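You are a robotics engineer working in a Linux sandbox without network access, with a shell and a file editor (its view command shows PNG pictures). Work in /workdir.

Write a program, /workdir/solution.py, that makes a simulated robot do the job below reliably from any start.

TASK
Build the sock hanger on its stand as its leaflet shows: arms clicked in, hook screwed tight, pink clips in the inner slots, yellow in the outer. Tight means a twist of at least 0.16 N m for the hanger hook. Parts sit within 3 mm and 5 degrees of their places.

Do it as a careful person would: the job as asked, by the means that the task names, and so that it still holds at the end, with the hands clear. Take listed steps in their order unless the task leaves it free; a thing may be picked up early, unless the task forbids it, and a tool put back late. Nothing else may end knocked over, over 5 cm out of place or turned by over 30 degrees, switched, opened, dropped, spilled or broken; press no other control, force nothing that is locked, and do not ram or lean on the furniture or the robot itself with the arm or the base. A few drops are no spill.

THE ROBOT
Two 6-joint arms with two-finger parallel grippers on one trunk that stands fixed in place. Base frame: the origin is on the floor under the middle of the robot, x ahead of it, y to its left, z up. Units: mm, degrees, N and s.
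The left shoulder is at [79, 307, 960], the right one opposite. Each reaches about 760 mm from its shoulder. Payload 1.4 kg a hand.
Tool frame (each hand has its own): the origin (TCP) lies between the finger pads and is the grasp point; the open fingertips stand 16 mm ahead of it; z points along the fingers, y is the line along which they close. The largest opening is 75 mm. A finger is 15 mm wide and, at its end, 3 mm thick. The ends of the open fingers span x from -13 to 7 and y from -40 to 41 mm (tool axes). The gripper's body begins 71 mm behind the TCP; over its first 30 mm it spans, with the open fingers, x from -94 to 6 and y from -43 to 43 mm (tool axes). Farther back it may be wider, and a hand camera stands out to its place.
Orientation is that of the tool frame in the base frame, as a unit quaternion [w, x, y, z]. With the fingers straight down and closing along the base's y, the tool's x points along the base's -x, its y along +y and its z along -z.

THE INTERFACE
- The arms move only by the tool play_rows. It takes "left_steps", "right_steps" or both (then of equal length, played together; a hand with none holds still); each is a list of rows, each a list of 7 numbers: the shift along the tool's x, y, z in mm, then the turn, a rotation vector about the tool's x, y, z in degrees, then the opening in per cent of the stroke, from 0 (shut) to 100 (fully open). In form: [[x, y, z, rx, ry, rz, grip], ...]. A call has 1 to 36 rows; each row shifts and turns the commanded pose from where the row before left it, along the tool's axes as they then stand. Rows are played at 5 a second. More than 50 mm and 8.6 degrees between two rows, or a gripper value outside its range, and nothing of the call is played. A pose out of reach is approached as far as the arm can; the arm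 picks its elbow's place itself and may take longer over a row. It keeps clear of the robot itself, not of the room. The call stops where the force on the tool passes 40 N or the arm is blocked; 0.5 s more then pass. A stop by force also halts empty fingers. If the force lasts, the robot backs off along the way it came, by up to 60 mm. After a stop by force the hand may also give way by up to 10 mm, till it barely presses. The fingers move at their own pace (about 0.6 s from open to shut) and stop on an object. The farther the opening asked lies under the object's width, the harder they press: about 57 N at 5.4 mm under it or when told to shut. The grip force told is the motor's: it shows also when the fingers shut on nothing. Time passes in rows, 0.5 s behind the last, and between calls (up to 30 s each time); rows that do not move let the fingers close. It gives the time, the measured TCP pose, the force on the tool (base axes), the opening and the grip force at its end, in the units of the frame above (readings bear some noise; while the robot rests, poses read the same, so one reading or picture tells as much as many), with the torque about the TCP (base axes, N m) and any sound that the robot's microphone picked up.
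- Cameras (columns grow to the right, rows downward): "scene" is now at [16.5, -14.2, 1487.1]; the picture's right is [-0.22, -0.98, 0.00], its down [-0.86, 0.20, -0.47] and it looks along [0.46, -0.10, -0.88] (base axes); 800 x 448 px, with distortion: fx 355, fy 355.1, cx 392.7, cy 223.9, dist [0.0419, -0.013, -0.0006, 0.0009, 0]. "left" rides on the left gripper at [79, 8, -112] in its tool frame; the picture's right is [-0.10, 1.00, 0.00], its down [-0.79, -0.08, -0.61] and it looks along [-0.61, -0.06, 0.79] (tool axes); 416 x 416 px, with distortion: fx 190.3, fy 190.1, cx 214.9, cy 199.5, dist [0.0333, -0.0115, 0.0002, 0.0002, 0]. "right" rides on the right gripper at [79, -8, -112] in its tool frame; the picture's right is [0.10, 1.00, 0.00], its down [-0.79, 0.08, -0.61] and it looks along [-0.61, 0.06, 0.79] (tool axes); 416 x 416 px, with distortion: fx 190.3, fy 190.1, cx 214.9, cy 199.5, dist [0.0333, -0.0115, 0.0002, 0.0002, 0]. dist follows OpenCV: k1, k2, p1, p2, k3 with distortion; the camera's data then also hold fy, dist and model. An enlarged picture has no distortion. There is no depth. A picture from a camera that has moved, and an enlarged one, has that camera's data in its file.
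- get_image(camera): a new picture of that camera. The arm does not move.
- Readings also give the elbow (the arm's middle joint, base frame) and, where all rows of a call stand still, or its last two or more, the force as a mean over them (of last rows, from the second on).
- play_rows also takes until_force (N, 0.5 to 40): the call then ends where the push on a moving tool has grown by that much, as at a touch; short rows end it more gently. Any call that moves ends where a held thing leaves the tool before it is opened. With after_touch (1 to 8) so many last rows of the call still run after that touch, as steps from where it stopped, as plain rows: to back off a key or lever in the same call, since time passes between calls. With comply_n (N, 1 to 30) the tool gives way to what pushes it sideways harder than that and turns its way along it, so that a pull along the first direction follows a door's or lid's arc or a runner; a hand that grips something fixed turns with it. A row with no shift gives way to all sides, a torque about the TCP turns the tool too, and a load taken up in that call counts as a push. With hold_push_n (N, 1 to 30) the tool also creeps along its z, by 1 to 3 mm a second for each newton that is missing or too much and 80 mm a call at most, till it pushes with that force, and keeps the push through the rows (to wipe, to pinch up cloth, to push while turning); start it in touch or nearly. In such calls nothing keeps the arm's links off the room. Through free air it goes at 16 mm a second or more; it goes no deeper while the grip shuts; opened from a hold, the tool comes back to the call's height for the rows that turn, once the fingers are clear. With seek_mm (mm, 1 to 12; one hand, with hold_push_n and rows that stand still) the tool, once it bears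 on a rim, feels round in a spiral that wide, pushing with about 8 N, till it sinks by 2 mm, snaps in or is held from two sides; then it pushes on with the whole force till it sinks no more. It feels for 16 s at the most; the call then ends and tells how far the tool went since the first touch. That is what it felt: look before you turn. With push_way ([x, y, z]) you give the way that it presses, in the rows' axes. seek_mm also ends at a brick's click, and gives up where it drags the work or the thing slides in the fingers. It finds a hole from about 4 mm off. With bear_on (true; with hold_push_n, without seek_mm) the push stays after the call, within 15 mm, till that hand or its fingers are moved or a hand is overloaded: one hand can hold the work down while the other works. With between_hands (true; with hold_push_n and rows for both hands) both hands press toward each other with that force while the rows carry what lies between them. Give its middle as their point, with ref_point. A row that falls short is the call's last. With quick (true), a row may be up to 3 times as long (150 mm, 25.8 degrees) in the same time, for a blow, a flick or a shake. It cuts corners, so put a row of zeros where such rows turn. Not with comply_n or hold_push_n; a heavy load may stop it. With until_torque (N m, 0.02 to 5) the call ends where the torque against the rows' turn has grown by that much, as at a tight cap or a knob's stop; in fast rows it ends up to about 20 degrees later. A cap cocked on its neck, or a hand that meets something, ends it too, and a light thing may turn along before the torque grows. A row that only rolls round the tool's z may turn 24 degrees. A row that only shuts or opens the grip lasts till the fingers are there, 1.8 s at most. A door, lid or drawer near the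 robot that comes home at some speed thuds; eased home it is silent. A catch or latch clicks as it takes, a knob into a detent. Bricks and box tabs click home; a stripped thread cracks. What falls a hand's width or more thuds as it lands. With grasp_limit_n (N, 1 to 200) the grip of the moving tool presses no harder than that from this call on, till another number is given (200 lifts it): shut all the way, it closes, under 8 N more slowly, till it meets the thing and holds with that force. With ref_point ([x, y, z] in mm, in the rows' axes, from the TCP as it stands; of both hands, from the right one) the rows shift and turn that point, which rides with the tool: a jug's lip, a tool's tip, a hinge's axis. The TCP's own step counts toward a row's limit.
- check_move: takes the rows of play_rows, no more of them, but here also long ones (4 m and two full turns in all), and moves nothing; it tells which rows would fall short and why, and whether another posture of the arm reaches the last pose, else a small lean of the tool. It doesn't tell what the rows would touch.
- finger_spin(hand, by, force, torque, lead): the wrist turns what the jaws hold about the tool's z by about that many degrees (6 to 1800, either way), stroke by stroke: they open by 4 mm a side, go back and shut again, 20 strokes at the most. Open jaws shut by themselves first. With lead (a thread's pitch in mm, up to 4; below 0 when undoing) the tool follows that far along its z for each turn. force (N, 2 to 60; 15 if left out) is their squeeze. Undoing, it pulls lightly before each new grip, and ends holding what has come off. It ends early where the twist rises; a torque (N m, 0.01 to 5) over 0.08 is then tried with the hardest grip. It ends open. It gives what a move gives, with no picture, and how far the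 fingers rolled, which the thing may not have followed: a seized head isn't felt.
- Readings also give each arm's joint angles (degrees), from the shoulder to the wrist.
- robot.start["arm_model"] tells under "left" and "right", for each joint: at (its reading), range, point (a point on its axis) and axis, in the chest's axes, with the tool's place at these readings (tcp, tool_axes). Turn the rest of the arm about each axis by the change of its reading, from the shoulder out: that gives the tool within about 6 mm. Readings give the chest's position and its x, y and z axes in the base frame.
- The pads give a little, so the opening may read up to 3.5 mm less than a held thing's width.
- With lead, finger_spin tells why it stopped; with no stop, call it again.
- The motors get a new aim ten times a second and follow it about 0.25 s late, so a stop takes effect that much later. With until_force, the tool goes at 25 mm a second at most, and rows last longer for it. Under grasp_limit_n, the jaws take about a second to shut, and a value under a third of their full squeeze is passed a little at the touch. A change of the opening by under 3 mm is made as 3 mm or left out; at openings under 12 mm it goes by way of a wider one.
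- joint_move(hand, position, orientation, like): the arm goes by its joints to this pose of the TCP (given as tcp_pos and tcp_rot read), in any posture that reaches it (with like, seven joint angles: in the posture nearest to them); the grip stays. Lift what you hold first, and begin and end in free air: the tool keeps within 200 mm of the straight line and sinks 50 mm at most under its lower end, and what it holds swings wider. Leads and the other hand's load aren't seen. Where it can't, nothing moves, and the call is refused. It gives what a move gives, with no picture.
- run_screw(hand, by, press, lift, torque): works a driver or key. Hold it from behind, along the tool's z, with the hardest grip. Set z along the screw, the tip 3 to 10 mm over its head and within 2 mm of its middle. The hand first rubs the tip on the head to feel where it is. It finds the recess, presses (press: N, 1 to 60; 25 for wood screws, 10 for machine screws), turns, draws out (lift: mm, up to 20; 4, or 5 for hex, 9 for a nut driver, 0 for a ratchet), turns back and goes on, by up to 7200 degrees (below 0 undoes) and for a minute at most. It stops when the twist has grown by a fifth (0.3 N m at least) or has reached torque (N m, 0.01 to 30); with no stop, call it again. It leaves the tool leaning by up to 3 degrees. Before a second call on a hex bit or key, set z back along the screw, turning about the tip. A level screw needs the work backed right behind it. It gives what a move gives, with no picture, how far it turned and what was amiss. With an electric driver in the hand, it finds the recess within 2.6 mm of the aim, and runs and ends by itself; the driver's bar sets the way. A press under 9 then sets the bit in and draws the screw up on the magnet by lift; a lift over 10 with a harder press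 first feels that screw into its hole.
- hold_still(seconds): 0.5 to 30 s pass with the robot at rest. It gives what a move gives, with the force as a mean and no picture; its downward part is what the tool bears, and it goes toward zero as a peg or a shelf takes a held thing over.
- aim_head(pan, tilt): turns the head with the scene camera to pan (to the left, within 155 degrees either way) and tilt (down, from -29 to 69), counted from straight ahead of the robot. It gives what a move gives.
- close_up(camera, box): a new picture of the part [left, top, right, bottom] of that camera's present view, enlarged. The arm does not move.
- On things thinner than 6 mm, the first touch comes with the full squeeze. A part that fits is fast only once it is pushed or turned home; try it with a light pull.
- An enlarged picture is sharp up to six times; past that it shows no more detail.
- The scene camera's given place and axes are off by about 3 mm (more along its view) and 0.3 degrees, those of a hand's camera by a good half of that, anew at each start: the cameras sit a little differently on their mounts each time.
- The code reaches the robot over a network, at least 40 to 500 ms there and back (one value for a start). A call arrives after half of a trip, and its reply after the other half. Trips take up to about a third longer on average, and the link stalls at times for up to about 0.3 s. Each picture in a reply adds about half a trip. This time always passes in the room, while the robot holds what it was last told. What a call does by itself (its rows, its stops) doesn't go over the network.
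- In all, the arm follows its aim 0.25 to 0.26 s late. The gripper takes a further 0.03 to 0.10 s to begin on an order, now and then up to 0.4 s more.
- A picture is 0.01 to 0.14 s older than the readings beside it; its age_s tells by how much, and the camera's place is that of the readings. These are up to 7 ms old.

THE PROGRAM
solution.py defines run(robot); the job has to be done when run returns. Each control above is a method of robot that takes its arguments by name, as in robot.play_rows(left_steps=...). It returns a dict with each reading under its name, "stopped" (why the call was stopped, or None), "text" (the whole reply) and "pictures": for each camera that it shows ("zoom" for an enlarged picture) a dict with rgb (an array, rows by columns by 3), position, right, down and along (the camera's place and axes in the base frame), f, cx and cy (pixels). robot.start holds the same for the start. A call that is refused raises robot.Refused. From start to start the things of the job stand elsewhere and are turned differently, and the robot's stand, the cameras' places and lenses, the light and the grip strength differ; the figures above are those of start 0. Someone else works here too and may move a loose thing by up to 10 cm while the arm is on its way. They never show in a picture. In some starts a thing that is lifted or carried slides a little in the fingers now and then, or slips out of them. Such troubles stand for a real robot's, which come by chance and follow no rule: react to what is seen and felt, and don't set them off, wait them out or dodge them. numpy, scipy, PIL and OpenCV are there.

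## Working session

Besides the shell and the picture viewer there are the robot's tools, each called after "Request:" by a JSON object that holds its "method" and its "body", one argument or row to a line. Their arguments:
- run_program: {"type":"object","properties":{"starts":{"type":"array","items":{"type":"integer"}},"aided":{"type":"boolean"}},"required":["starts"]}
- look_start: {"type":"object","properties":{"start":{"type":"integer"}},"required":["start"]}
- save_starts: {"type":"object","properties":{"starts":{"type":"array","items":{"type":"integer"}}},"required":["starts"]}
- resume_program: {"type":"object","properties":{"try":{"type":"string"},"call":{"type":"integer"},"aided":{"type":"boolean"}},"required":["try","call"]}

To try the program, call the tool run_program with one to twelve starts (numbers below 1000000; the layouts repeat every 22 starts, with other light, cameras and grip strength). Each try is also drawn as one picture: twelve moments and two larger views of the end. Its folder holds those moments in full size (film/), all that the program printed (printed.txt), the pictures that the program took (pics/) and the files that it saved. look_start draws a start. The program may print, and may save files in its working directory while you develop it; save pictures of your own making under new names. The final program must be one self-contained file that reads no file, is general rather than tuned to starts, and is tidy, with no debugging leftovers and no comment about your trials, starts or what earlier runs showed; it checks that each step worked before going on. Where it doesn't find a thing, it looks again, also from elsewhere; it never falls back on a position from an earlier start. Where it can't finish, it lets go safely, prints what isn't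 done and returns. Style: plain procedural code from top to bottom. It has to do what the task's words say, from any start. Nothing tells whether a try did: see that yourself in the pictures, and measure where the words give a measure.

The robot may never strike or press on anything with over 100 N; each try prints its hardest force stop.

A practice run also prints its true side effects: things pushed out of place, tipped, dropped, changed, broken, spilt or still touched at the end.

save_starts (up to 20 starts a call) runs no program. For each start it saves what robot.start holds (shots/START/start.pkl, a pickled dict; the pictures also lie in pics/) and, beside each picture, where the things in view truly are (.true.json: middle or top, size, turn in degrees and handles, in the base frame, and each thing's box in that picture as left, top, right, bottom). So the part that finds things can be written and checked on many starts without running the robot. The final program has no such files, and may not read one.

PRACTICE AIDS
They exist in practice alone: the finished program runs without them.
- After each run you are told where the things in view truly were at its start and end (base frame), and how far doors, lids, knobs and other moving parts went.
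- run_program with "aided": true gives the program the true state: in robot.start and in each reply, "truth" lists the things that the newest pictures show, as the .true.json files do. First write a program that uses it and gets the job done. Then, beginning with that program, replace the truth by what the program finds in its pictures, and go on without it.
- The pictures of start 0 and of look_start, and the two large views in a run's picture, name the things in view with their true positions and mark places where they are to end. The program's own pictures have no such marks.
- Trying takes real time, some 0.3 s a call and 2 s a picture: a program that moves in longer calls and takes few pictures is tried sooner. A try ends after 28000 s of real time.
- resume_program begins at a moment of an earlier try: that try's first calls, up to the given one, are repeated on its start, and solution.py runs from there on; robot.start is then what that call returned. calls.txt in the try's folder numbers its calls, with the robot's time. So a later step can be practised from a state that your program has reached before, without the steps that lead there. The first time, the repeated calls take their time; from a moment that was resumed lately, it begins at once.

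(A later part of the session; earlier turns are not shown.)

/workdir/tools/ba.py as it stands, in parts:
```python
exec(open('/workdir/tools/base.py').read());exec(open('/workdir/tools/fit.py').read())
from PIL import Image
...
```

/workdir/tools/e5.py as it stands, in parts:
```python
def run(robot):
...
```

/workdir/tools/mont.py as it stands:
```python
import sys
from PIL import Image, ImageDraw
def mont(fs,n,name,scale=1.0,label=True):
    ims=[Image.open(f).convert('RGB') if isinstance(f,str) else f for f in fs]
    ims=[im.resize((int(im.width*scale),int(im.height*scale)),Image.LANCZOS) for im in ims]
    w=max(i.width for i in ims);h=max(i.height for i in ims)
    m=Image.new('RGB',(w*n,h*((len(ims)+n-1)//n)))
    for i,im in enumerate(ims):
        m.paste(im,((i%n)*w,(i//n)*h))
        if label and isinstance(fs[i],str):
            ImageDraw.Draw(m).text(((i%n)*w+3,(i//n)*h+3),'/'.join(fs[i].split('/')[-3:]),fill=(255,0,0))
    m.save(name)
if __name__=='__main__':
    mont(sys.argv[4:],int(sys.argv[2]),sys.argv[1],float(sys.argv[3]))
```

View /tmp/a.png

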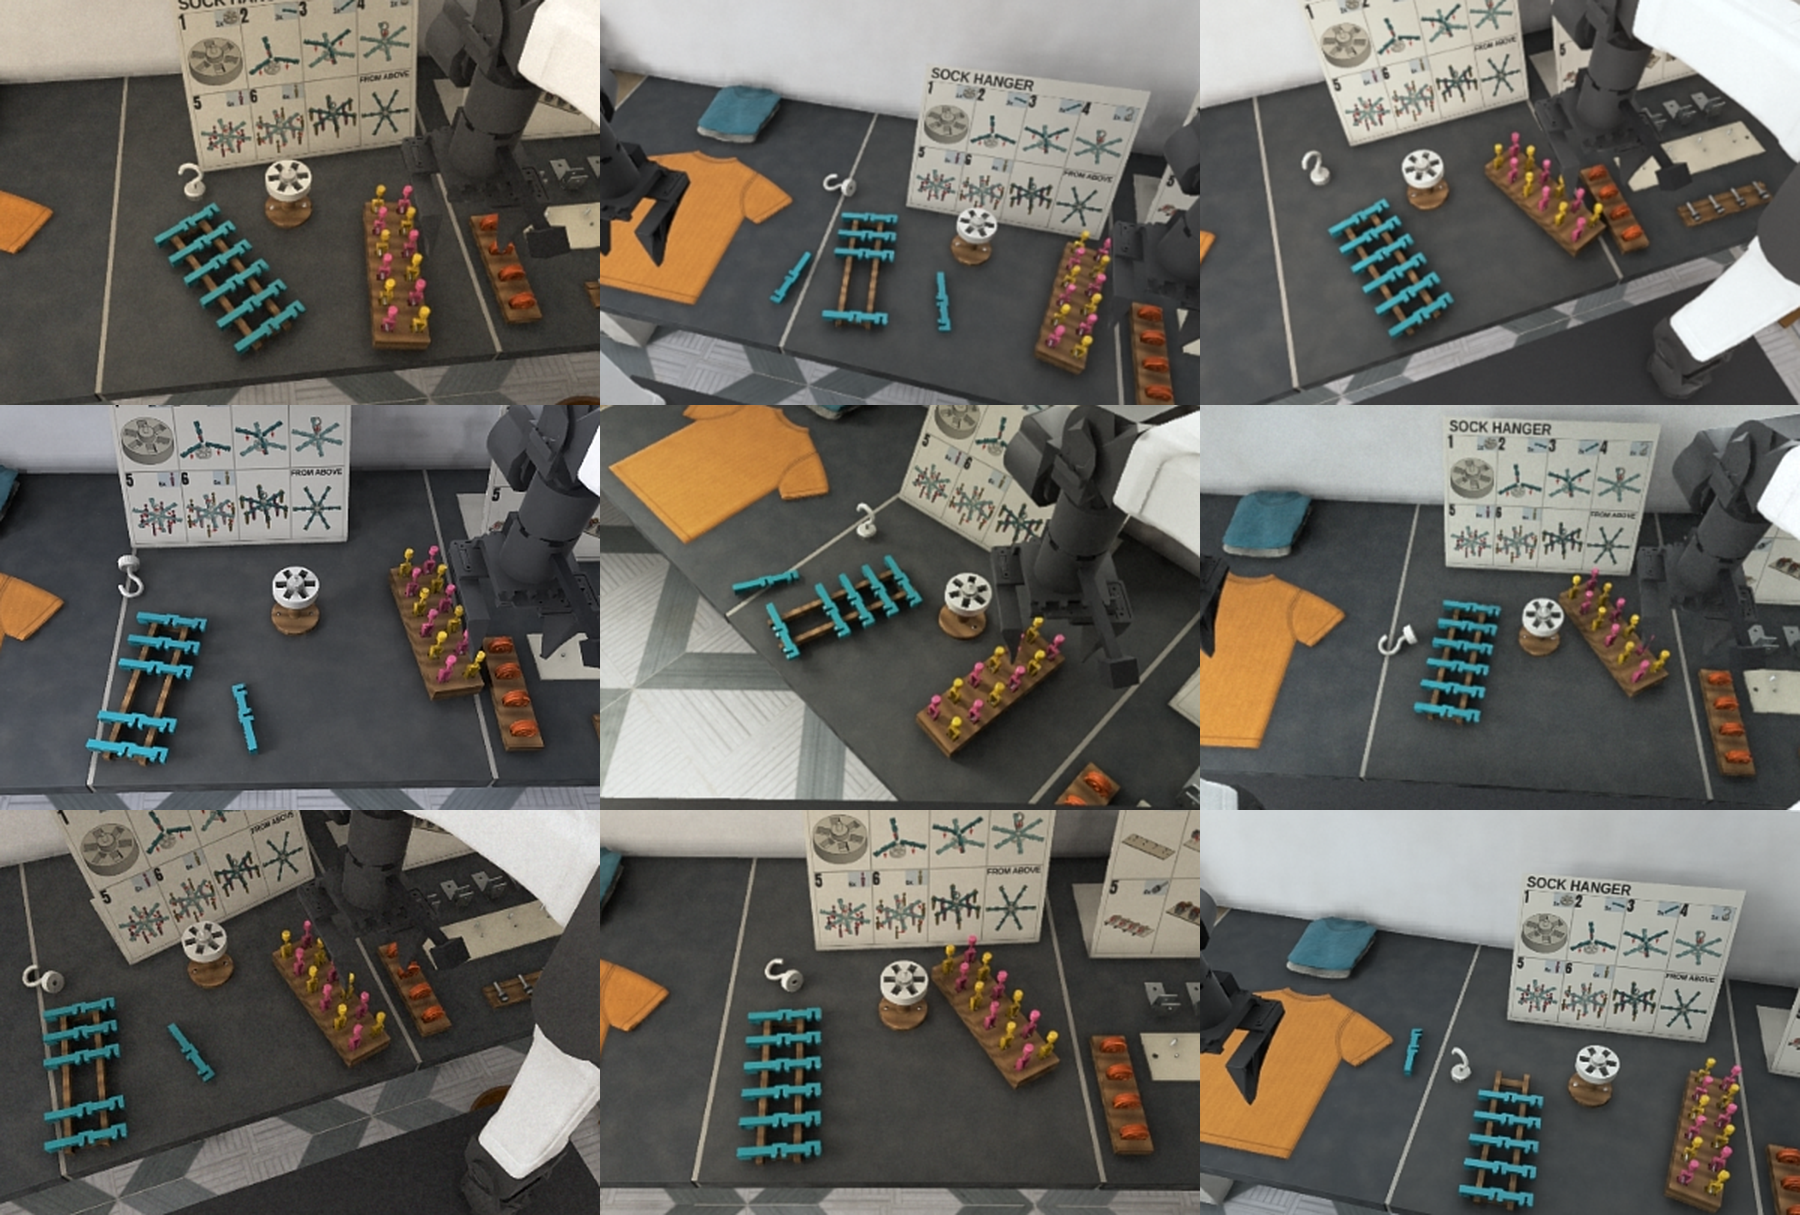

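```bash
mkdir -p /workdir/src /workdir/exp; cd /workdir/src
cat > 10_geom.py <<'E'
import itertools

import cv2
import numpy as np
from scipy.optimize import least_squares
from scipy.spatial import ConvexHull
from scipy.spatial.transform import Rotation

HANDS = ("left", "right")
SIDE = {"left": 1, "right": -1}
UP = np.array([0.0, 0.0, 1.0])
EYE = np.eye(4)


# ---------------------------------------------------------------- frames

def rot(vector):
    return cv2.Rodrigues(np.radians(np.asarray(vector, float)))[0]


def rotvec(frame):
    return np.degrees(Rotation.from_matrix(frame[:3, :3]).as_rotvec())


def pose(place=(0, 0, 0), turn=(0, 0, 0)):
    """A 4 x 4 frame from a place and a rotation vector (degrees) or matrix."""
    frame = np.eye(4)
    frame[:3, 3] = place
    frame[:3, :3] = turn if np.ndim(turn) == 2 else rot(turn)
    return frame


def spin(angle, place=(0, 0, 0)):
    return pose(place, (0, 0, angle))


def inv(frame):
    return pose(-frame[:3, :3].T @ frame[:3, 3], frame[:3, :3].T)


def apply(frame, points):
    return np.asarray(points, float) @ frame[:3, :3].T + frame[:3, 3]


def nudged(frame, step):
    return frame @ pose(step[:3], step[3:6])


def between(first, second):
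    """The step (shift and turn, in the first frame's axes) from one frame to the other."""
    step = inv(first) @ second
    return np.r_[step[:3, 3], rotvec(step)]


def raised(frame, height):
    return pose((0, 0, height)) @ frame


def size(vector):
    return float(np.linalg.norm(vector))


def unit(vector):
    return np.asarray(vector, float) / size(vector)


def bearing(vector):
    return float(np.degrees(np.arctan2(vector[1], vector[0])))


def lean(frame):
    return float(np.degrees(np.arccos(np.clip(frame[2, 2], -1, 1))))


def wrap(angle, period=360):
    return (angle + period / 2) % period - period / 2


def tool_pose(place, heading, tilt):
    """Fingers down, leaning by tilt toward the heading; the camera trails behind them."""
    return pose(place, rot((0, 0, heading)) @ rot((0, -tilt, 0)) @ np.diag([-1.0, 1, -1]))


# ---------------------------------------------------------------- the robot's arms

JOINT_LOW = np.array([-148, -88, 14, -88, 2, -118.0])
JOINT_HIGH = np.array([173, 118, 175, 88, 178, 118.0])
FLANGE = pose((-44, 0, -166.3), np.diag([-1.0, 1, -1]))


def shoulder(hand):
    return np.array([60, 300 * SIDE[hand], 960.0])


def links(hand, q):
    """The frames of the six joints and of the tool."""
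    s = SIDE[hand]
    frames = [spin(-s * q[0], shoulder(hand))]
    for place, turn in (((20, 0, 0), (0, q[1], 0)), ((0, 0, 264), (0, q[2] - 90, 0)),
                        ((245, 0, 60), (0, q[3] - 90, 0)), ((0, 0, -74), (s * (q[4] - 90), 0, 0)),
                        ((0, 0, 0), (0, 0, s * q[5]))):
        frames.append(frames[-1] @ pose(place, turn))
    return frames + [frames[-1] @ FLANGE]


def joints_for(hand, tool):
    s = SIDE[hand]
    wrist = tool @ inv(FLANGE)
    w = wrist[:3, 3] - shoulder(hand)
    swing = bearing(w)
    m = rot((0, 0, -swing)) @ wrist[:3, :3]
    pitch = np.arctan2(m[0, 2], m[2, 2])
    out, up = np.hypot(w[0], w[1]) - 20 + 74 * np.sin(pitch), w[2] + 74 * np.cos(pitch)
    span, upper, fore = np.hypot(out, up), 264, np.hypot(245, 60)
    if not 30 < span < upper + fore:
        return None
    q2 = np.arctan2(out, up) - np.arccos((upper ** 2 + span ** 2 - fore ** 2) / (2 * upper * span))
    q3 = np.arccos((span ** 2 - upper ** 2 - fore ** 2) / (2 * upper * fore)) + np.arctan2(60, 245)
    return np.degrees([-s * np.radians(swing), q2, q3, pitch - q2 - q3 + np.pi,
                       np.pi / 2 - s * np.arcsin(np.clip(m[1, 2], -1, 1)), s * np.arctan2(m[1, 0], m[1, 1])])


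def reserve(hand, tool):
    """Degrees left to the nearest joint limit; below zero the pose is out of reach."""
    q = joints_for(hand, tool)
    return -99.0 if q is None else float(min(np.min(q - JOINT_LOW), np.min(JOINT_HIGH - q)))


def read_pose(reply, hand):
    w, x, y, z = reply[hand + "_tcp_rot"]
    return pose(reply[hand + "_tcp_pos"], Rotation.from_quat([x, y, z, w]).as_matrix())


# ---------------------------------------------------------------- cameras

def camera_pose(picture):
    u, _, v = np.linalg.svd(np.array([picture["right"], picture["down"], picture["along"]], float).T)
    return pose(picture["position"], u @ v)


def pixels(picture, points):
    """Where points, given in the camera's frame, show in the picture."""
    points = np.atleast_2d(points)
    x, y = points[:, 0] / points[:, 2], points[:, 1] / points[:, 2]
    if picture.get("dist") is not None:
        k1, k2, p1, p2, k3 = picture["dist"]
        r = np.minimum(x * x + y * y, 2.5)
        g = 1 + k1 * r + k2 * r * r + k3 * r ** 3
        x, y = x * g + 2 * p1 * x * y + p2 * (r + 2 * x * x), y * g + p1 * (r + 2 * y * y) + 2 * p2 * x * y
    return np.c_[picture["f"] * x + picture["cx"], picture.get("fy", picture["f"]) * y + picture["cy"]]


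def rays(picture, spots):
    """Directions, in the camera's frame, through spots of the picture."""
    lens = np.array([[picture["f"], 0, picture["cx"]], [0, picture.get("fy", picture["f"]), picture["cy"]], [0, 0, 1.0]])
    flat = cv2.undistortPoints(np.array(spots, float).reshape(-1, 1, 2), lens, np.array(picture.get("dist") or [0.0] * 5))
    return np.c_[flat[:, 0], np.ones(len(flat))]


def on_level(picture, camera, spots, height):
    ways = rays(picture, spots) @ camera[:3, :3].T
    return camera[:3, 3] + ways * ((height - camera[2, 3]) / ways[:, 2:])

E
cat > 20_shape.py <<'E'

# ---------------------------------------------------------------- shapes
# A shape is (edges, solids). A row of edges holds a point, the edge's direction, the normals
# of its two faces and whether these belong to one curved face. A solid is a set of half spaces.

def solid(points):
    return np.unique(ConvexHull(np.asarray(points, float)).equations.round(5), axis=0)


def column(outline, bottom, top):
    return [(x, y, z) for x, y in outline for z in (bottom, top)]


def circle(radius, count=48):
    angle = np.arange(count) * 2 * np.pi / count
    return np.c_[radius * np.cos(angle), radius * np.sin(angle)]


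def oblong(x0, x1, y0, y1):
    return [(x0, y0), (x1, y0), (x1, y1), (x0, y1)]


def edge(start, end, first, second, curved=False):
    start, end = np.array(start, float), np.array(end, float)
    count = max(1, round(size(end - start) / 1.2))
    return [[*(start + (end - start) * (i + 0.5) / count), *unit(end - start), *first, *second, curved]
            for i in range(count)]


def prism(outline, bottom, top, lid=True, foot=True, sides=True):
    corners = np.array(outline, float)
    runs = np.roll(corners, -1, 0) - corners
    normals = [unit((run[1], -run[0], 0)) for run in runs]
    rows = []
    for i, (a, b) in enumerate(zip(corners, corners + runs)):
        if lid:
            rows += edge((*a, top), (*b, top), UP, normals[i])
        if foot:
            rows += edge((*a, bottom), (*b, bottom), -UP, normals[i])
        if sides:
            rows += edge((*a, bottom), (*a, top), normals[i - 1], normals[i], normals[i - 1] @ normals[i] > 0.85)
    return np.array(rows)


def slab(outline, bottom, top, **which):
    return prism(outline, bottom, top, **which), [solid(column(outline, bottom, top))]


def drum(radius, bottom, top, count=48, **which):
    return prism(circle(radius, count), bottom, top, **which), [solid(column(circle(radius, 16), bottom, top))]


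def placed(shape, frame):
    edges = shape[0].copy()
    edges[:, :3] = apply(frame, edges[:, :3])
    for k in (3, 6, 9):
        edges[:, k:k + 3] = edges[:, k:k + 3] @ frame[:3, :3].T
    back = inv(frame)
    return edges, [s @ back for s in shape[1]]


def joined(*shapes):
    return np.vstack([s[0] for s in shapes]), [part for s in shapes for part in s[1]]


def hub_shape():
    """Origin: the middle of the hub's top face; the pockets lie at multiples of 60 degrees."""
    mouth = prism(oblong(14.8, 33.3, -6.35, 6.35), -1, 0, foot=False, sides=False)
    mouth[:, 9:12] = UP
    return joined(drum(38, -17.7, 0, 96), drum(12, 0, 9.7, foot=False), drum(3, 9.7, 20.5, 24, foot=False, lid=False),
                  *[placed((mouth, []), spin(60 * k)) for k in range(6)])


def stand_shape():
    return joined(drum(42, -89.3, -81.4, 96), drum(32.5, -26.6, -17.7, 64, lid=False),
                  drum(12, -81.4, -26.6, lid=False, foot=False))


def arm_shape():
    """Origin: on the hub's axis, level with the bar's underside; x runs outward."""
    def slot(x):
        return [(x - 11, -6), (x - 11, -12), (x - 5.5, -12), (x - 2.55, -7), (x - 2.55, 2.55), (x + 2.55, 2.55),
                (x + 2.55, -7), (x + 5.5, -12), (x + 11, -12)]
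    outline = ([(15, -6)] + slot(76) + [(87, -6)] + slot(125)
               + [(136, 9), (114, 9), (114, 6), (87, 6), (87, 9), (65, 9), (65, 6), (15, 6)])
    peg, point = oblong(15, 33, -6, 6), oblong(16.5, 31.5, -4.5, 4.5)
    edges = np.vstack([prism(outline, 0, 9), prism(peg, -8.7, 0, lid=False, foot=False),
                       prism(point, -10.3, 0, lid=False, sides=False)])
    solids = [solid(column(oblong(15, 73.4, -6, 6), 0, 9)), solid(column(oblong(78.6, 122.4, -6, 6), 0, 9)),
              solid(column(peg, -8.7, 0) + column(point, -10.3, 0))]
    for x in (76, 125):
        solids.append(solid(column(oblong(x - 11, x + 11, 2.55, 9), 0, 9)))
        solids += [solid(column([(x + s * 11, -12), (x + s * 5.5, -12), (x + s * 2.55, -7), (x + s * 2.55, 9),
                                 (x + s * 11, 9)], 0, 9)) for s in (1, -1)]
    return edges, solids


def finger_solids(opening):
    """The two fingers, in the tool's frame."""
    outline = [(6.5, 16, 2.5), (-4.5, 16, 2.5), (8, -16, 8), (-32, -16, 8), (8.5, -62, 22), (-90, -62, 22), (-78, -40, 14)]
    return [solid([(x, s * (opening / 2 + y), z) for x, z, thick in outline for y in (0, thick)]) for s in (1, -1)]


HUB, STAND, ARM = hub_shape(), stand_shape(), arm_shape()

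E
cat > 30_fit.py <<'E'

# ---------------------------------------------------------------- fitting shapes to pictures
# "view" is a shape's frame in the camera's frame; "cover" lists solids, in the camera's frame, that may hide it.

def hidden(points, eye, solids, margin):
    hit = np.zeros(len(points), bool)
    ways = eye - points
    for planes in solids:
        depth, rate = points @ planes[:, :3].T + planes[:, 3] - margin, ways @ planes[:, :3].T
        cross = -depth / np.where(rate == 0, 1e-9, rate)
        hit |= np.where(rate < 0, cross, 0).max(1).clip(0) < np.where(rate >= 0, cross, 1).min(1).clip(None, 1)
    return hit


def in_sight(picture, shape, view, cover=(), border=4):
    """The edge points that should show: their rows, spots and normals in the picture."""
    edges = shape[0]
    eye = inv(view)[:3, 3]
    ways = eye - edges[:, :3]
    ways /= np.linalg.norm(ways, axis=1)[:, None]
    a, b = (ways * edges[:, 6:9]).sum(1), (ways * edges[:, 9:12]).sum(1)
    points = apply(view, edges[:, :3])
    rows = np.flatnonzero(((a * b < 0) | ((edges[:, 12] == 0) & (np.minimum(a, b) > 0.15))) & (points[:, 2] > 20))
    spots = pixels(picture, points[rows])
    rows = rows[((spots > border) & (spots < np.array(picture["rgb"].shape[1::-1]) - border)).all(1)]
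    rows = rows[~hidden(edges[rows, :3], eye, shape[1], -0.15)]
    rows = rows[~hidden(points[rows], np.zeros(3), cover, 1.0)]
    spots = pixels(picture, points[rows])
    along = pixels(picture, apply(view, edges[rows, :3] + 0.3 * edges[rows, 3:6])) - spots
    along /= np.linalg.norm(along, axis=1)[:, None] + 1e-9
    return rows, spots, np.c_[-along[:, 1], along[:, 0]]


def toned(picture):
    """The picture smoothed, with its dark parts lifted."""
    if "toned" not in picture:
        picture["toned"] = 14 * np.sqrt(cv2.GaussianBlur(picture["rgb"].astype(np.float32), (0, 0), 0.8) + 20)
    return picture["toned"]


def nearest_edges(picture, spots, normals, span):
    """How far along its normal each spot is from an edge of the picture, and that edge's weight."""
    steps = np.arange(-span - 1, span + 1.01, 0.5)
    profile = 0
    for side in (-1.5, 0, 1.5):
        grid = ((spots + side * normals[:, ::-1] * (1, -1))[:, None] + steps[None, :, None] * normals[:, None]).astype(np.float32)
        profile = profile + cv2.remap(toned(picture), grid[..., 0], grid[..., 1], cv2.INTER_LINEAR, borderMode=cv2.BORDER_REPLICATE) / 3
    slope, steps = np.linalg.norm(profile[:, 2:] - profile[:, :-2], axis=2), steps[1:-1]
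    peaks = (slope[:, 1:-1] >= slope[:, :-2]) & (slope[:, 1:-1] > slope[:, 2:])
    merit = peaks * np.minimum(slope[:, 1:-1], 18) * np.exp(-(steps[1:-1] / span) ** 2)
    i, j = np.arange(len(spots)), merit.argmax(1) + 1
    a, b, c = slope[i, j - 1], slope[i, j], slope[i, j + 1]
    offsets = steps[j] + np.clip(0.25 * (a - c) / np.minimum(a - 2 * b + c, -1e-6), -0.5, 0.5)
    return offsets, np.clip((b - 2) / 8, 0, 1) * (merit.max(1) > 0)


def refine(picture, shape, view, cover=(), give=(10, 10, 10, 6, 6, 6), spans=(8, 6, 4, 3, 2, 2), start=None):
    """Pulls a shape onto the picture's edges; give is how far (mm, degrees) it may be from view.

    Returns the new view, the share of its edges found, their count and the fit's information matrix."""
    step = np.zeros(6) if start is None else between(view, start)
    stiffness = np.diag(1 / np.array(give, float) ** 2)
    for span in spans:
        now = nudged(view, step)
        rows, spots, normals = in_sight(picture, shape, now, cover)
        if len(rows) < 12:
            return dict(view=view, share=0.0, count=0, info=np.zeros((6, 6)))
        offsets, weights = nearest_edges(picture, spots, normals, span)
        points = shape[0][rows, :3]
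        slopes = np.array([((pixels(picture, apply(nudged(view, step + d), points)) - spots) * normals).sum(1) / 0.01
                           for d in np.eye(6) * 0.01]).T
        change, scale = np.zeros(6), max(0.5, span / 4)
        for k in range(8):
            trust = 0.3 * weights / (1 + ((slopes @ change - offsets) / (scale * (3 if k < 2 else 1))) ** 2)
            info = slopes.T @ (slopes * trust[:, None])
            change = np.linalg.solve(info + stiffness, slopes.T @ (trust * offsets) - stiffness @ step)
        step = step + change
    share = float(np.mean((abs(slopes @ change - offsets) < 1.2) & (weights > 0.15)))
    return dict(view=nudged(view, step), share=share, count=len(rows), info=info)


def edge_maps(picture, shrink):
    """For eight directions, how plainly the shrunk picture has an edge across each."""
    key = ("maps", shrink)
    if key not in picture:
        small = cv2.resize(toned(picture), None, fx=1 / shrink, fy=1 / shrink, interpolation=cv2.INTER_AREA)
        dx, dy = cv2.Sobel(small, cv2.CV_32F, 1, 0) / 4, cv2.Sobel(small, cv2.CV_32F, 0, 1) / 4
        slope = np.array([np.linalg.norm(dx * np.cos(a) + dy * np.sin(a), axis=2) for a in np.arange(8) * np.pi / 8], np.float32)
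        plain = np.clip((slope - 2 * np.roll(slope, 4, 0) - 2) / 25, 0, 1)
        picture[key] = np.array([cv2.GaussianBlur(m, (0, 0), 1.0) for m in plain - 0.5 * plain.mean(0)])
    return picture[key]


def slide(picture, shape, view, cover, reach, shrink):
    """The best of all sideways shifts of a view, up to reach pixels: its merit and the shifted view."""
    rows, spots, normals = in_sight(picture, shape, view, cover, -reach / 2)
    if len(rows) < 12:
        return -1.0, view
    pick = np.linspace(0, len(rows) - 1, min(len(rows), 240)).astype(int)
    n = int(reach / shrink) + 1
    maps = np.pad(edge_maps(picture, shrink), ((0, 0), (2 * n + 2,) * 2, (2 * n + 2,) * 2))
    cells = np.round((spots[pick] + 0.5) / shrink - 0.5).astype(int) + n + 2
    ways = np.round(np.arctan2(normals[pick, 1], normals[pick, 0]) * 8 / np.pi).astype(int) % 8
    merit = sum(maps[k, y:y + 2 * n + 1, x:x + 2 * n + 1] for k, (x, y) in zip(ways, cells)) / len(pick)
    shift = (np.array(np.unravel_index(merit.argmax(), merit.shape)[::-1]) - n) * shrink
    middle = apply(view, shape[0][rows, :3]).mean(0)
    way = rays(picture, pixels(picture, middle) + shift)[0]
    return float(merit.max()), pose(unit(way) * size(middle) - middle) @ view


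def search(picture, shape, views, reach, cover=(), give=(10, 10, 10, 6, 6, 6), keep=2, grain=1.2):
    """The best fit among several guessed views, each of which may be off sideways by reach (mm)."""
    scale = picture["f"] / apply(views[0], shape[0][:, :3].mean(0))[2]
    shrink = int(np.clip(round(grain * scale), 1, 8))
    tries = sorted((slide(picture, shape, v, cover, reach * scale, shrink) for v in views), key=lambda t: -t[0])
    spans = [s for s in (12, 8, 6, 4) if s <= 2 * shrink + 2] + [3, 3, 2, 2]
    return max((refine(picture, shape, v, cover, give, spans) for _, v in tries[:keep]), key=lambda fit: fit["share"])

E
cat > ../tools/dev.py <<'E'
import glob,json,pickle,sys,time,os
for _f in sorted(glob.glob('/workdir/src/*.py')): exec(compile(open(_f).read(),_f,'exec'))
from PIL import Image
sys.path.insert(0,'/workdir/tools')
from mont import mont
np.set_printoptions(precision=2,suppress=True,linewidth=170)
def loadpic(f):
    p=json.load(open(f.replace('.png','.json')))
    p['rgb']=cv2.imread(f)[:,:,::-1].copy()
    return p
def draw(p,m,X,cover=(),scale=2,im=None,col=(255,0,0)):
    if im is None:im=cv2.resize(p['rgb'],None,fx=scale,fy=scale,interpolation=cv2.INTER_CUBIC)
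    for u in in_sight(p,m,X,cover)[1]:
        cv2.circle(im,tuple(int(v) for v in((u+.5)*scale-.5)*16),12,col,-1,cv2.LINE_AA,4)
    return im
def sheet(ims,n,scale=1,name='/tmp/a.png'):
    mont([Image.fromarray(i) if isinstance(i,np.ndarray) else i for i in ims],n,name,scale)
E
cat > /tmp/t.py <<'E'
exec(open('/workdir/tools/dev.py').read())
print(json.load(open('/workdir/runs/008_start0/pics/051_zoom.json')))
print(json.load(open('/workdir/runs/008_start0/pics/050_left.json')))
d=pickle.load(open('/workdir/shots/0/start.pkl','rb'));print({k:v for k,v in d['pictures']['scene'].items() if k!='rgb'})
H=pickle.load(open('/workdir/tools/hubs.pkl','rb'))
def overhead(p,cam,z,x0=200,x1=800,y0=-450,y1=450,mm=2):
    X,Y=np.meshgrid(np.arange(x0,x1,mm),np.arange(y0,y1,mm),indexing='ij')
    u=pixels(p,apply(inv(cam),np.c_[X.ravel(),Y.ravel(),X.ravel()*0+z])).reshape(*X.shape,2).astype(np.float32)
    return cv2.remap(p['rgb'],u[...,0],u[...,1],cv2.INTER_LINEAR)
ims=[]
for s in range(22):
    p=pickle.load(open(f'/workdir/shots/{s}/start.pkl','rb'))['pictures']['scene'];cam=camera_pose(p)
    t0=time.time()
    g=overhead(p,cam,806).min(2).astype(np.float32)
    X,Y=np.meshgrid(np.arange(-22,23)*2.,np.arange(-22,23)*2.,indexing='ij');r=np.hypot(X,Y)
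    best=[]
    for yaw in range(0,60,10):
        a=np.radians(wrap(np.degrees(np.arctan2(Y,X))-yaw,60))
        t=(r<38)&~((abs(r*np.cos(a)-24)<9.3)&(abs(r*np.sin(a))<6.4))
        m=cv2.matchTemplate(g,cv2.GaussianBlur(t.astype(np.float32),(0,0),1),cv2.TM_CCOEFF_NORMED)
        best.append(m)
    best=np.array(best);m=best.max(0);i,j=np.unravel_index(m.argmax(),m.shape);v=m.max()
    c=(200+2*(i+22),-450+2*(j+22),806);yaw=best[:,i,j].argmax()*10
    m[max(0,i-20):i+20,max(0,j-20):j+20]=0
    print(s,c,yaw,round(v,2),round(m.max(),2),np.round(H[s]),round(time.time()-t0,2))
E
python3 /tmp/t.py
```

```text
{'position': [296.3, 93.6, 896.5], 'right': [0.7438, 0.6643, 0.0748], 'down': [-0.0831, -0.019, 0.9963], 'along': [0.6633, -0.7473, 0.0411], 'f': 661.8, 'cx': 207.5, 'cy': 388.8, 'age_s': 0.042}
{'position': [296.3, 93.6, 896.5], 'right': [0.7438, 0.6643, 0.0748], 'down': [-0.0831, -0.019, 0.9963], 'along': [0.6633, -0.7473, 0.041], 'f': 190.3, 'cx': 214.9, 'cy': 199.5, 'fy': 190.1, 'dist': [0.0333, -0.0115, 0.0002, 0.0002, 0], 'model': 'radial', 'age_s': 0.052}
{'position': array([  16.5,  -14.2, 1487.1]), 'right': array([-0.22, -0.98,  0.  ]), 'down': array([-0.86,  0.2 , -0.47]), 'along': array([ 0.46, -0.1 , -0.88]), 'f': 355.0, 'cx': 392.7, 'cy': 223.9, 'fy': 355.1, 'dist': array([ 0.04, -0.01, -0.  ,  0.  ,  0.  ]), 'model': 'radial', 'age_s': 0.038}
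0 (np.int64(558), np.int64(-68), 806) 30 0.81 0.51 [546. -70. 815.] 0.03
1 (np.int64(548), np.int64(100), 806) 10 0.77 0.5 [532.  96. 815.] 0.03
2 (np.int64(610), np.int64(-68), 806) 30 0.8 0.46 [601. -68. 815.] 0.02
3 (np.int64(560), np.int64(-18), 806) 30 0.8 0.5 [548. -16. 815.] 0.02
4 (np.int64(512), np.int64(-14), 806) 30 0.81 0.52 [504. -13. 815.] 0.02
5 (np.int64(610), np.int64(-18), 806) 30 0.7 0.5 [594. -17. 815.] 0.02
6 (np.int64(518), np.int64(-74), 806) 30 0.59 0.48 [516. -82. 815.] 0.02
7 (np.int64(550), np.int64(94), 806) 20 0.73 0.46 [538.  89. 815.] 0.02
8 (np.int64(510), np.int64(-124), 806) 30 0.82 0.46 [ 501. -123.  815.] 0.02
9 (np.int64(564), np.int64(-72), 806) 30 0.78 0.46 [548. -80. 815.] 0.02
10 (np.int64(526), np.int64(-120), 806) 50 0.78 0.47 [ 515. -120.  815.] 0.02
11 (np.int64(606), np.int64(-18), 806) 30 0.79 0.52 [591. -20. 815.] 0.02
12 (np.int64(528), np.int64(-124), 806) 50 0.77 0.49 [ 521. -122.  815.] 0.02
13 (np.int64(594), np.int64(-312), 806) 30 0.5 0.47 [493.  36. 815.] 0.02
14 (np.int64(504), np.int64(-74), 806) 30 0.79 0.47 [496. -73. 815.] 0.02
15 (np.int64(560), np.int64(-66), 806) 30 0.84 0.5 [552. -64. 815.] 0.02
16 (np.int64(554), np.int64(-64), 806) 30 0.8 0.5 [545. -63. 815.] 0.02
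17 (np.int64(516), np.int64(-70), 806) 30 0.78 0.47 [506. -68. 815.] 0.02
18 (np.int64(616), np.int64(-66), 806) 30 0.63 0.47 [603. -71. 815.] 0.02
19 (np.int64(564), np.int64(-118), 806) 30 0.81 0.43 [ 557. -119.  815.] 0.02
20 (np.int64(556), np.int64(-20), 806) 30 0.79 0.51 [545. -21. 815.] 0.02
21 (np.int64(610), np.int64(-64), 806) 30 0.83 0.5 [600. -61. 815.] 0.02
```

```bash
cd /workdir/src
python3 - <<'E'
s=open('10_geom.py').read()
s=s.replace('''    if picture.get("dist") is not None:''','''    if "dist" in picture:''').replace('np.array(picture.get("dist") or [0.0] * 5)','np.array(picture.get("dist", [0] * 5), float)')
open('10_geom.py','w').write(s)
E
cat > ../tools/build.sh <<'E'
#!/bin/bash
# build.sh [experiment.py]
cd /workdir; cat src/*.py "$@" > solution.py; python3 -m py_compile solution.py && wc -l solution.py
E
chmod +x ../tools/build.sh
cat > ../exp/survey.py <<'E'
import pickle
np.set_printoptions(precision=2,suppress=True,linewidth=170)
S={}
def rows_to(A,B,grip,step=40,turn=8):
    d=between(A,B);n=max(1,int(np.ceil(max(size(d[:3])/step,size(d[3:])/turn))))
    Ps=[nudged(A,d*i/n) for i in range(n+1)]
    return [[*map(float,between(a,b)),grip] for a,b in zip(Ps,Ps[1:])]
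def go(h,*Ts,grip=100,rest=1):
    A=read_pose(S['r'],h);rows=[]
    for T in Ts:rows+=rows_to(A,T,grip);A=T
    rows+=[[0]*6+[grip]]*rest
    for i in range(0,len(rows),36):
        S['r']=S['robot'].play_rows(**{h+'_steps':rows[i:i+36]})
        if S['r']['stopped']:print('STOP',S['r']['stopped']);break
def zoom(cam,c,w):
    W,H=(800,448) if cam=='scene' else (416,416)
    w=int(min(w,W));h=int(w*H/W);x=int(np.clip(c[0]-w/2,0,W-w));y=int(np.clip(c[1]-h/2,0,H-h))
    return S['robot'].close_up(camera=cam,box=[x,y,x+w,y+h])['pictures']['zoom']
def overhead(p,cam,z,x0=200,x1=800,y0=-450,y1=450,mm=2):
    X,Y=np.meshgrid(np.arange(x0,x1,mm),np.arange(y0,y1,mm),indexing='ij')
    u=pixels(p,apply(inv(cam),np.c_[X.ravel(),Y.ravel(),X.ravel()*0+z])).reshape(*X.shape,2).astype(np.float32)
    return cv2.remap(p['rgb'],u[...,0],u[...,1],cv2.INTER_LINEAR)
def find_hub(p):
    g=overhead(p,camera_pose(p),806).min(2).astype(np.float32)
    X,Y=np.meshgrid(np.arange(-22,23)*2.,np.arange(-22,23)*2.,indexing='ij');r=np.hypot(X,Y);best=[]
    for yaw in range(0,60,10):
        a=np.radians(wrap(np.degrees(np.arctan2(Y,X))-yaw,60))
        t=(r<38)&~((abs(r*np.cos(a)-24)<9.3)&(abs(r*np.sin(a))<6.4))
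        best.append(cv2.matchTemplate(g,cv2.GaussianBlur(t.astype(np.float32),(0,0),1),cv2.TM_CCOEFF_NORMED))
    k,i,j=np.unravel_index(np.argmax(best),np.shape(best))
    return spin(k*10,(200+2*(i+22),-450+2*(j+22),806))
def run(robot):
    S.update(robot=robot,r=robot.start);log=dict(start={k:v for k,v in robot.start.items() if k!='pictures'},obs=[])
    park={h:tool_pose((230,500*SIDE[h],1010),30*SIDE[h],0) for h in HANDS}
    for h in HANDS:go(h,park[h])
    robot.aim_head(pan=0,tilt=58)
    p=robot.get_image(camera='scene')['pictures']['scene'];cam=camera_pose(p)
    hub=find_hub(p);HS=joined(HUB,STAND)
    z=zoom('scene',pixels(p,apply(inv(cam),hub[:3,3]-[0,0,30]))[0],133)
    f=search(z,HS,[inv(cam)@hub],10);hub=cam@f['view'];print('hub',hub[:3,3],rotvec(hub),f['share'],f['count'])
    log['hub']=(hub,cam,f);log['scene']=p;log['tiles']=[]
    for c in((650,220),(650,-200),(380,220),(380,-200)):
        log['tiles'].append(zoom('scene',pixels(p,apply(inv(cam),(*c,760)))[0],250))
    rng=np.random.default_rng(1)
    for h in HANDS:
        K=inv(read_pose(robot.start,h))@camera_pose(robot.start['pictures'][h]);n=0;last=None
        while n<22:
            P=np.array([rng.uniform(300,hub[0,3]-10),hub[1,3]+SIDE[h]*rng.uniform(-80,280),rng.uniform(880,980)])
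            T=tool_pose(P,bearing(hub[:3,3]-P)+rng.uniform(-70,70),rng.uniform(-15,50))@pose(turn=rng.normal(0,4,3))
            X=inv(T@K)@hub;u=pixels(robot.start['pictures'][h],X[:3,3])[0]
            if reserve(h,T)<8 or X[2,3]<100 or abs(u-208).max()>140 or (T@K)[2,3]<880:continue
            if hidden(apply(X,np.c_[circle(30,6),np.zeros(6)]),np.zeros(3),[s@K for s in finger_solids(75)],1).any():continue
            A=read_pose(S['r'],h)
            if min(reserve(h,nudged(A,between(A,T)*t)) for t in np.linspace(.1,1,10))<3:continue
            if (T@K)[0,3]<230 or abs(bearing(-T[:3,0]))>110:continue
            n+=1
            for rep in range(2 if n%7==0 else 1):
                if rep:go(h,nudged(T,-between(T,A)*.08),T,rest=2)
                else:go(h,T,rest=2)
                q=robot.get_image(camera=h)['pictures'][h];C=camera_pose(q);cover=[s@K for s in finger_solids(75)]
                f=search(q,HS,[inv(C)@hub],0.13*size(X[:3,3])+12,cover)
                us=pixels(q,apply(f['view'],HS[0][::7,:3]));c=(us.min(0)+us.max(0))/2
                z=zoom(h,c,max(70,np.ptp(us,axis=0).max()*1.15))
                g=search(z,HS,[f['view']],3,cover)
                d=between(C,hub@inv(g['view']))
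                print(h,n,S['r'][h+'_joint angles'],round(f['share'],2),round(g['share'],2),d)
                log['obs'].append(dict(h=h,r={k:v for k,v in S['r'].items()},C=C,fit=g,pic=z))
        go(h,park[h])
    pickle.dump(log,open('log.pkl','wb'))
E
../tools/build.sh exp/survey.py
```

```text
455 solution.py
```

Request:
{"method": "run_program", "body": {
  "starts": [0,2]
}}

```text
start 0: the program ran to its end; ended at 138 s after 161 calls; force stops 0; side effects: none; picture: runs/011_start0/film.png
truly, at the start (base frame, mm): hanger arm middle [307.0, 125.0, 738.0], turned -85.0 degrees; pink hanger clip middle [352.0, -205.0, 769.0], turned -112.0 degrees; yellow hanger clip middle [336.0, -246.0, 769.0], turned -112.0 degrees; hanger arm middle [355.0, 129.0, 738.0], turned -85.0 degrees; pink hanger clip middle [377.0, -262.0, 769.0], turned -112.0 degrees; yellow hanger clip middle [393.0, -221.0, 769.0], turned -112.0 degrees; hanger arm middle [402.0, 134.0, 738.0], turned -85.0 degrees; pink hanger clip middle [434.0, -237.0, 769.0], turned -112.0 degrees; yellow hanger clip middle [418.0, -278.0, 769.0], turned -112.0 degrees; hanger arm middle [450.0, 138.0, 738.0], turned -85.0 degrees; pink hanger clip middle [459.0, -294.0, 769.0], turned -112.0 degrees; yellow hanger clip middle [475.0, -253.0, 769.0], turned -112.0 degrees; hanger arm middle [498.0, 143.0, 738.0], turned -85.0 degrees; pink hanger clip middle [516.0, -270.0, 769.0], turned -112.0 degrees; yellow hanger clip middle [500.0, -311.0, 769.0], turned -112.0 degrees; hanger arm middle [546.0, 147.0, 738.0], turned -85.0 degrees
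truly, at the end (base frame, mm): hanger arm middle [307.0, 125.0, 738.0], turned -85.0 degrees; pink hanger clip middle [352.0, -205.0, 769.0], turned -112.0 degrees; yellow hanger clip middle [336.0, -246.0, 769.0], turned -112.0 degrees; hanger arm middle [355.0, 129.0, 738.0], turned -85.0 degrees; pink hanger clip middle [377.0, -262.0, 769.0], turned -112.0 degrees; yellow hanger clip middle [393.0, -221.0, 769.0], turned -112.0 degrees; hanger arm middle [402.0, 134.0, 738.0], turned -85.0 degrees; pink hanger clip middle [434.0, -237.0, 769.0], turned -112.0 degrees; yellow hanger clip middle [418.0, -278.0, 769.0], turned -112.0 degrees; hanger arm middle [450.0, 138.0, 738.0], turned -85.0 degrees; pink hanger clip middle [459.0, -294.0, 769.0], turned -112.0 degrees; yellow hanger clip middle [475.0, -253.0, 769.0], turned -112.0 degrees; hanger arm middle [498.0, 143.0, 738.0], turned -85.0 degrees; pink hanger clip middle [516.0, -270.0, 769.0], turned -112.0 degrees; yellow hanger clip middle [500.0, -311.0, 769.0], turned -112.0 degrees; hanger arm middle [546.0, 147.0, 738.0], turned -85.0 degrees
.07 -0.84 -1.79]
right 1 [20.2, 27.3, 0.0, 97.4, 20.2, 94.4, 4.5] 0.86 0.87 [ 4.72 -3.15  0.6  -2.18 -0.16  2.  ]
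right 2 [27.6, -11.0, 0.0, 145.5, 1.4, 96.3, -2.4] 0.81 0.9 [ 7.42 -1.68  1.01 -2.08 -0.95  1.88]
right 3 [24.2, 14.2, 0.0, 113.6, 16.7, 88.3, -1.9] 0.84 0.86 [ 6.74 -3.4   0.8  -2.23 -0.61  1.58]
right 4 [-2.5, 0.4, 0.0, 114.1, 24.1, 73.9, -16.0] 0.85 0.88 [ 3.41 -2.17  0.27 -2.47 -0.67  1.07]
right 5 [24.3, 7.9, 0.0, 109.2, 29.8, 64.3, -35.1] 0.86 0.87 [ 6.56 -2.79  2.01 -2.   -1.1   0.21]
right 6 [35.5, 3.1, 0.0, 110.0, 36.2, 109.6, 42.5] 0.81 0.9 [ 4.93 -3.63 -1.34 -1.05 -0.07  3.04]
right 7 [4.2, 17.2, 0.0, 108.5, 24.9, 86.4, -3.2] 0.85 0.89 [ 2.97 -3.14  1.54 -2.43 -0.53  1.8 ]
right 7 [4.1, 18.5, 0.0, 107.0, 24.9, 85.3, -4.4] 0.84 0.87 [ 2.26 -3.44  1.19 -2.4  -0.53  1.79]
right 8 [20.9, 47.5, 0.0, 51.2, 70.8, 93.7, 44.4] 0.9 0.94 [ 3.14 -4.44  1.11 -1.02  0.36  2.89]
right 9 [12.2, 41.2, 0.0, 52.6, 78.4, 85.1, -40.3] 0.87 0.89 [ 6.91 -5.74  4.76 -2.39 -1.77  0.94]
right 10 [43.0, 3.2, 0.0, 102.5, 58.9, 94.1, -14.4] 0.83 0.87 [11.05 -4.96  5.61 -2.21 -1.17  1.62]
right 11 [-3.7, 10.8, 0.0, 97.1, 75.3, 83.3, -58.7] 0.82 0.89 [ 6.21 -5.7   5.37 -2.5  -2.73  0.34]
right 12 [-2.2, 53.3, 0.0, 47.9, 77.3, 66.8, -78.6] 0.87 0.87 [ 6.11 -3.35  1.35 -1.4  -2.64 -0.32]
right 13 [-9.2, 28.9, 0.0, 83.2, 41.5, 66.2, -29.0] 0.87 0.87 [ 4.04 -2.93  1.7  -2.43 -0.73  0.58]
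right 14 [-11.4, 29.6, 0.0, 70.3, 66.7, 55.0, -67.6] 0.84 0.87 [ 4.57 -1.85  2.08 -1.81 -1.64 -0.59]
right 14 [-11.5, 30.8, 0.0, 68.2, 69.1, 54.2, -69.7] 0.84 0.88 [ 4.69 -1.71  1.34 -1.78 -1.69 -0.67]
right 15 [-1.7, 15.8, 0.0, 100.7, 58.6, 76.4, -56.2] 0.83 0.89 [ 5.15 -4.49  4.31 -2.26 -2.16  0.11]
right 16 [6.9, 8.4, 0.0, 103.3, 64.0, 86.0, -47.3] 0.81 0.87 [ 6.69 -5.34  5.73 -2.59 -2.05  0.66]
right 17 [27.9, 36.4, 0.0, 60.1, 74.9, 108.8, 51.7] 0.86 0.91 [ 4.76 -4.24  0.89 -0.55 -0.03  3.44]
right 18 [24.4, 35.3, 0.0, 77.0, 42.0, 84.9, -14.0] 0.89 0.87 [ 6.64 -4.46  2.28 -2.22 -0.8   1.28]
right 19 [37.7, 17.0, 0.0, 85.0, 61.0, 86.9, -18.8] 0.89 0.88 [ 9.5  -5.31  5.4  -2.19 -1.23  1.4 ]
right 20 [4.3, 17.0, 0.0, 95.6, 72.4, 97.2, -36.0] 0.72 0.7 [ 7.14 -7.06  7.38 -3.08 -2.14  1.66]
right 21 [-17.1, 17.2, 0.0, 96.2, 51.8, 52.9, -67.3] 0.85 0.87 [ 3.88 -1.11  1.19 -1.83 -1.67 -0.65]
right 21 [-17.2, 18.0, 0.0, 96.6, 50.3, 51.6, -67.7] 0.85 0.88 [ 4.07 -1.6  -0.16 -1.81 -1.84 -0.62]
right 22 [27.7, 22.5, 0.0, 81.3, 77.1, 88.1, 32.6] 0.89 0.88 [ 5.22 -6.35  4.4  -1.7   0.19  2.79]

start 2: the program ran to its end; ended at 165 s after 161 calls; force stops 0; side effects: none; picture: runs/011_start2/film.png
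truly, at the start (base frame, mm): hanger arm middle [368.0, -17.0, 738.0], turned -59.0 degrees; pink hanger clip middle [344.0, -191.0, 769.0], turned -97.0 degrees; yellow hanger clip middle [339.0, -235.0, 769.0], turned -97.0 degrees; hanger arm middle [409.0, 8.0, 738.0], turned -59.0 degrees; pink hanger clip middle [383.0, -240.0, 769.0], turned -97.0 degrees; yellow hanger clip middle [388.0, -196.0, 769.0], turned -97.0 degrees; hanger arm middle [450.0, 32.0, 738.0], turned -59.0 degrees; pink hanger clip middle [432.0, -202.0, 769.0], turned -97.0 degrees; yellow hanger clip middle [426.0, -246.0, 769.0], turned -97.0 degrees; hanger arm middle [491.0, 57.0, 738.0], turned -59.0 degrees; pink hanger clip middle [470.0, -251.0, 769.0], turned -97.0 degrees; yellow hanger clip middle [475.0, -207.0, 769.0], turned -97.0 degrees; hanger arm middle [532.0, 82.0, 738.0], turned -59.0 degrees; pink hanger clip middle [519.0, -213.0, 769.0], turned -97.0 degrees; yellow hanger clip middle [514.0, -256.0, 769.0], turned -97.0 degrees; hanger arm middle [574.0, 107.0, 738.0], turned -59.0 degrees
truly, at the end (base frame, mm): hanger arm middle [368.0, -17.0, 738.0], turned -59.0 degrees; pink hanger clip middle [344.0, -191.0, 769.0], turned -97.0 degrees; yellow hanger clip middle [339.0, -235.0, 769.0], turned -97.0 degrees; hanger arm middle [409.0, 8.0, 738.0], turned -59.0 degrees; pink hanger clip middle [383.0, -240.0, 769.0], turned -97.0 degrees; yellow hanger clip middle [388.0, -196.0, 769.0], turned -97.0 degrees; hanger arm middle [450.0, 32.0, 738.0], turned -59.0 degrees; pink hanger clip middle [432.0, -202.0, 769.0], turned -97.0 degrees; yellow hanger clip middle [426.0, -246.0, 769.0], turned -97.0 degrees; hanger arm middle [491.0, 57.0, 738.0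], turned -59.0 degrees; pink hanger clip middle [470.0, -251.0, 769.0], turned -97.0 degrees; yellow hanger clip middle [475.0, -207.0, 769.0], turned -97.0 degrees; hanger arm middle [532.0, 82.0, 738.0], turned -59.0 degrees; pink hanger clip middle [519.0, -213.0, 769.0], turned -97.0 degrees; yellow hanger clip middle [514.0, -256.0, 769.0], turned -97.0 degrees; hanger arm middle [574.0, 107.0, 738.0], turned -59.0 degrees
1.77  -0.14]
right 1 [-8.3, 38.3, 0.0, 67.3, 46.9, 67.5, -26.8] 0.89 0.91 [ 7.75  2.72  3.75  2.43 -0.94  2.94]
right 2 [-10.4, 40.4, 0.0, 53.4, 72.0, 55.0, -65.8] 0.89 0.89 [ 6.6   2.32  6.91  1.16 -0.37  3.9 ]
right 3 [-1.6, 19.5, 0.0, 95.8, 59.1, 76.5, -51.9] 0.85 0.91 [4.88 4.78 1.87 1.67 0.01 3.01]
right 4 [6.3, 10.8, 0.0, 100.7, 63.9, 86.4, -43.5] 0.83 0.86 [3.5  4.51 1.04 1.74 0.13 2.42]
right 5 [22.6, 44.6, 0.0, 61.3, 48.3, 85.2, -13.8] 0.91 0.88 [ 2.8   2.34  0.28  2.71 -0.77  1.82]
right 6 [30.3, 37.2, 0.0, 65.2, 57.6, 128.8, 60.6] 0.93 0.9 [ 0.2   1.36  5.12  0.86 -1.55 -0.97]
right 7 [37.0, 19.4, 0.0, 81.8, 61.9, 87.1, -18.7] 0.88 0.88 [ 0.97  2.22 -1.88  2.59 -0.97  1.8 ]
right 7 [37.1, 20.3, 0.0, 80.4, 63.7, 86.5, -19.5] 0.91 0.88 [ 1.87  2.85 -0.93  2.59 -0.59  1.7 ]
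right 8 [3.3, 19.5, 0.0, 92.0, 73.5, 96.4, -31.6] 0.51 0.45 [33.34  5.2  -3.65  1.85 -2.33  5.45]
right 9 [-15.4, 22.1, 0.0, 90.4, 49.5, 54.2, -61.7] 0.86 0.85 [ 6.59  3.31  5.54  1.31 -0.66  3.87]
right 10 [27.0, 22.9, 0.0, 80.8, 76.8, 87.8, 33.5] 0.88 0.88 [ 3.92  4.04 -0.14  1.59 -2.42  0.42]
right 11 [45.9, 8.8, 0.0, 116.0, 19.1, 124.9, 39.4] 0.87 0.9 [-1.47  0.55  4.87  1.59 -1.16 -0.8 ]
right 12 [-11.9, 35.0, 0.0, 65.0, 62.8, 53.0, -71.7] 0.86 0.88 [ 6.31  1.84  6.03  0.96 -0.61  4.02]
right 13 [-2.4, -8.2, 0.0, 139.1, 14.8, 55.6, -38.0] 0.8 0.82 [ 4.46  2.37  4.31  1.97 -1.13  3.34]
right 14 [2.3, 20.0, 0.0, 87.8, 58.9, 91.0, 16.0] 0.88 0.88 [ 5.35  3.81 -0.09  2.38 -1.43  0.83]
right 14 [2.5, 20.4, 0.0, 87.6, 59.4, 91.7, 16.4] 0.89 0.88 [ 4.69  3.76  0.38  2.41 -1.65  0.91]
right 15 [21.1, -11.9, 0.0, 131.7, 21.4, 96.1, 9.4] 0.85 0.9 [ 3.49  2.49  2.62  2.58 -1.36  0.94]
right 16 [29.0, 17.8, 0.0, 106.4, 18.1, 76.0, -21.5] 0.89 0.89 [ 2.61  1.78  0.39  2.61 -1.21  2.31]
right 17 [15.0, 3.7, 0.0, 110.8, 37.7, 85.1, -1.9] 0.87 0.9 [ 3.57  3.37  0.88  2.55 -1.27  1.48]
right 18 [34.1, 57.1, 0.0, 29.1, 71.5, 109.7, 40.8] 0.91 0.91 [ 0.25  0.49  1.37  1.8  -1.74 -0.52]
right 19 [24.2, 35.5, 0.0, 75.5, 52.3, 100.4, 51.0] 0.88 0.89 [ 2.2   2.43  2.85  1.49 -2.5  -0.34]
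right 20 [17.5, -2.1, 0.0, 114.1, 49.9, 72.0, -45.5] 0.85 0.88 [ 3.51  3.    0.56  1.92 -0.3   2.8 ]
right 21 [10.5, 50.7, 0.0, 56.5, 78.2, 103.9, -50.9] 0.37 0.21 [-11.77   7.07   4.65   1.46   2.49   1.66]
right 21 [10.3, 51.9, 0.0, 55.5, 78.7, 105.0, -50.7] 0.37 0.19 [ 42.81  31.16 -12.65   5.26  -2.41  10.35]
right 22 [17.8, -5.9, 0.0, 121.1, 27.0, 77.0, -32.6] 0.84 0.88 [ 2.4   1.    0.87  2.34 -0.63  2.61]
```

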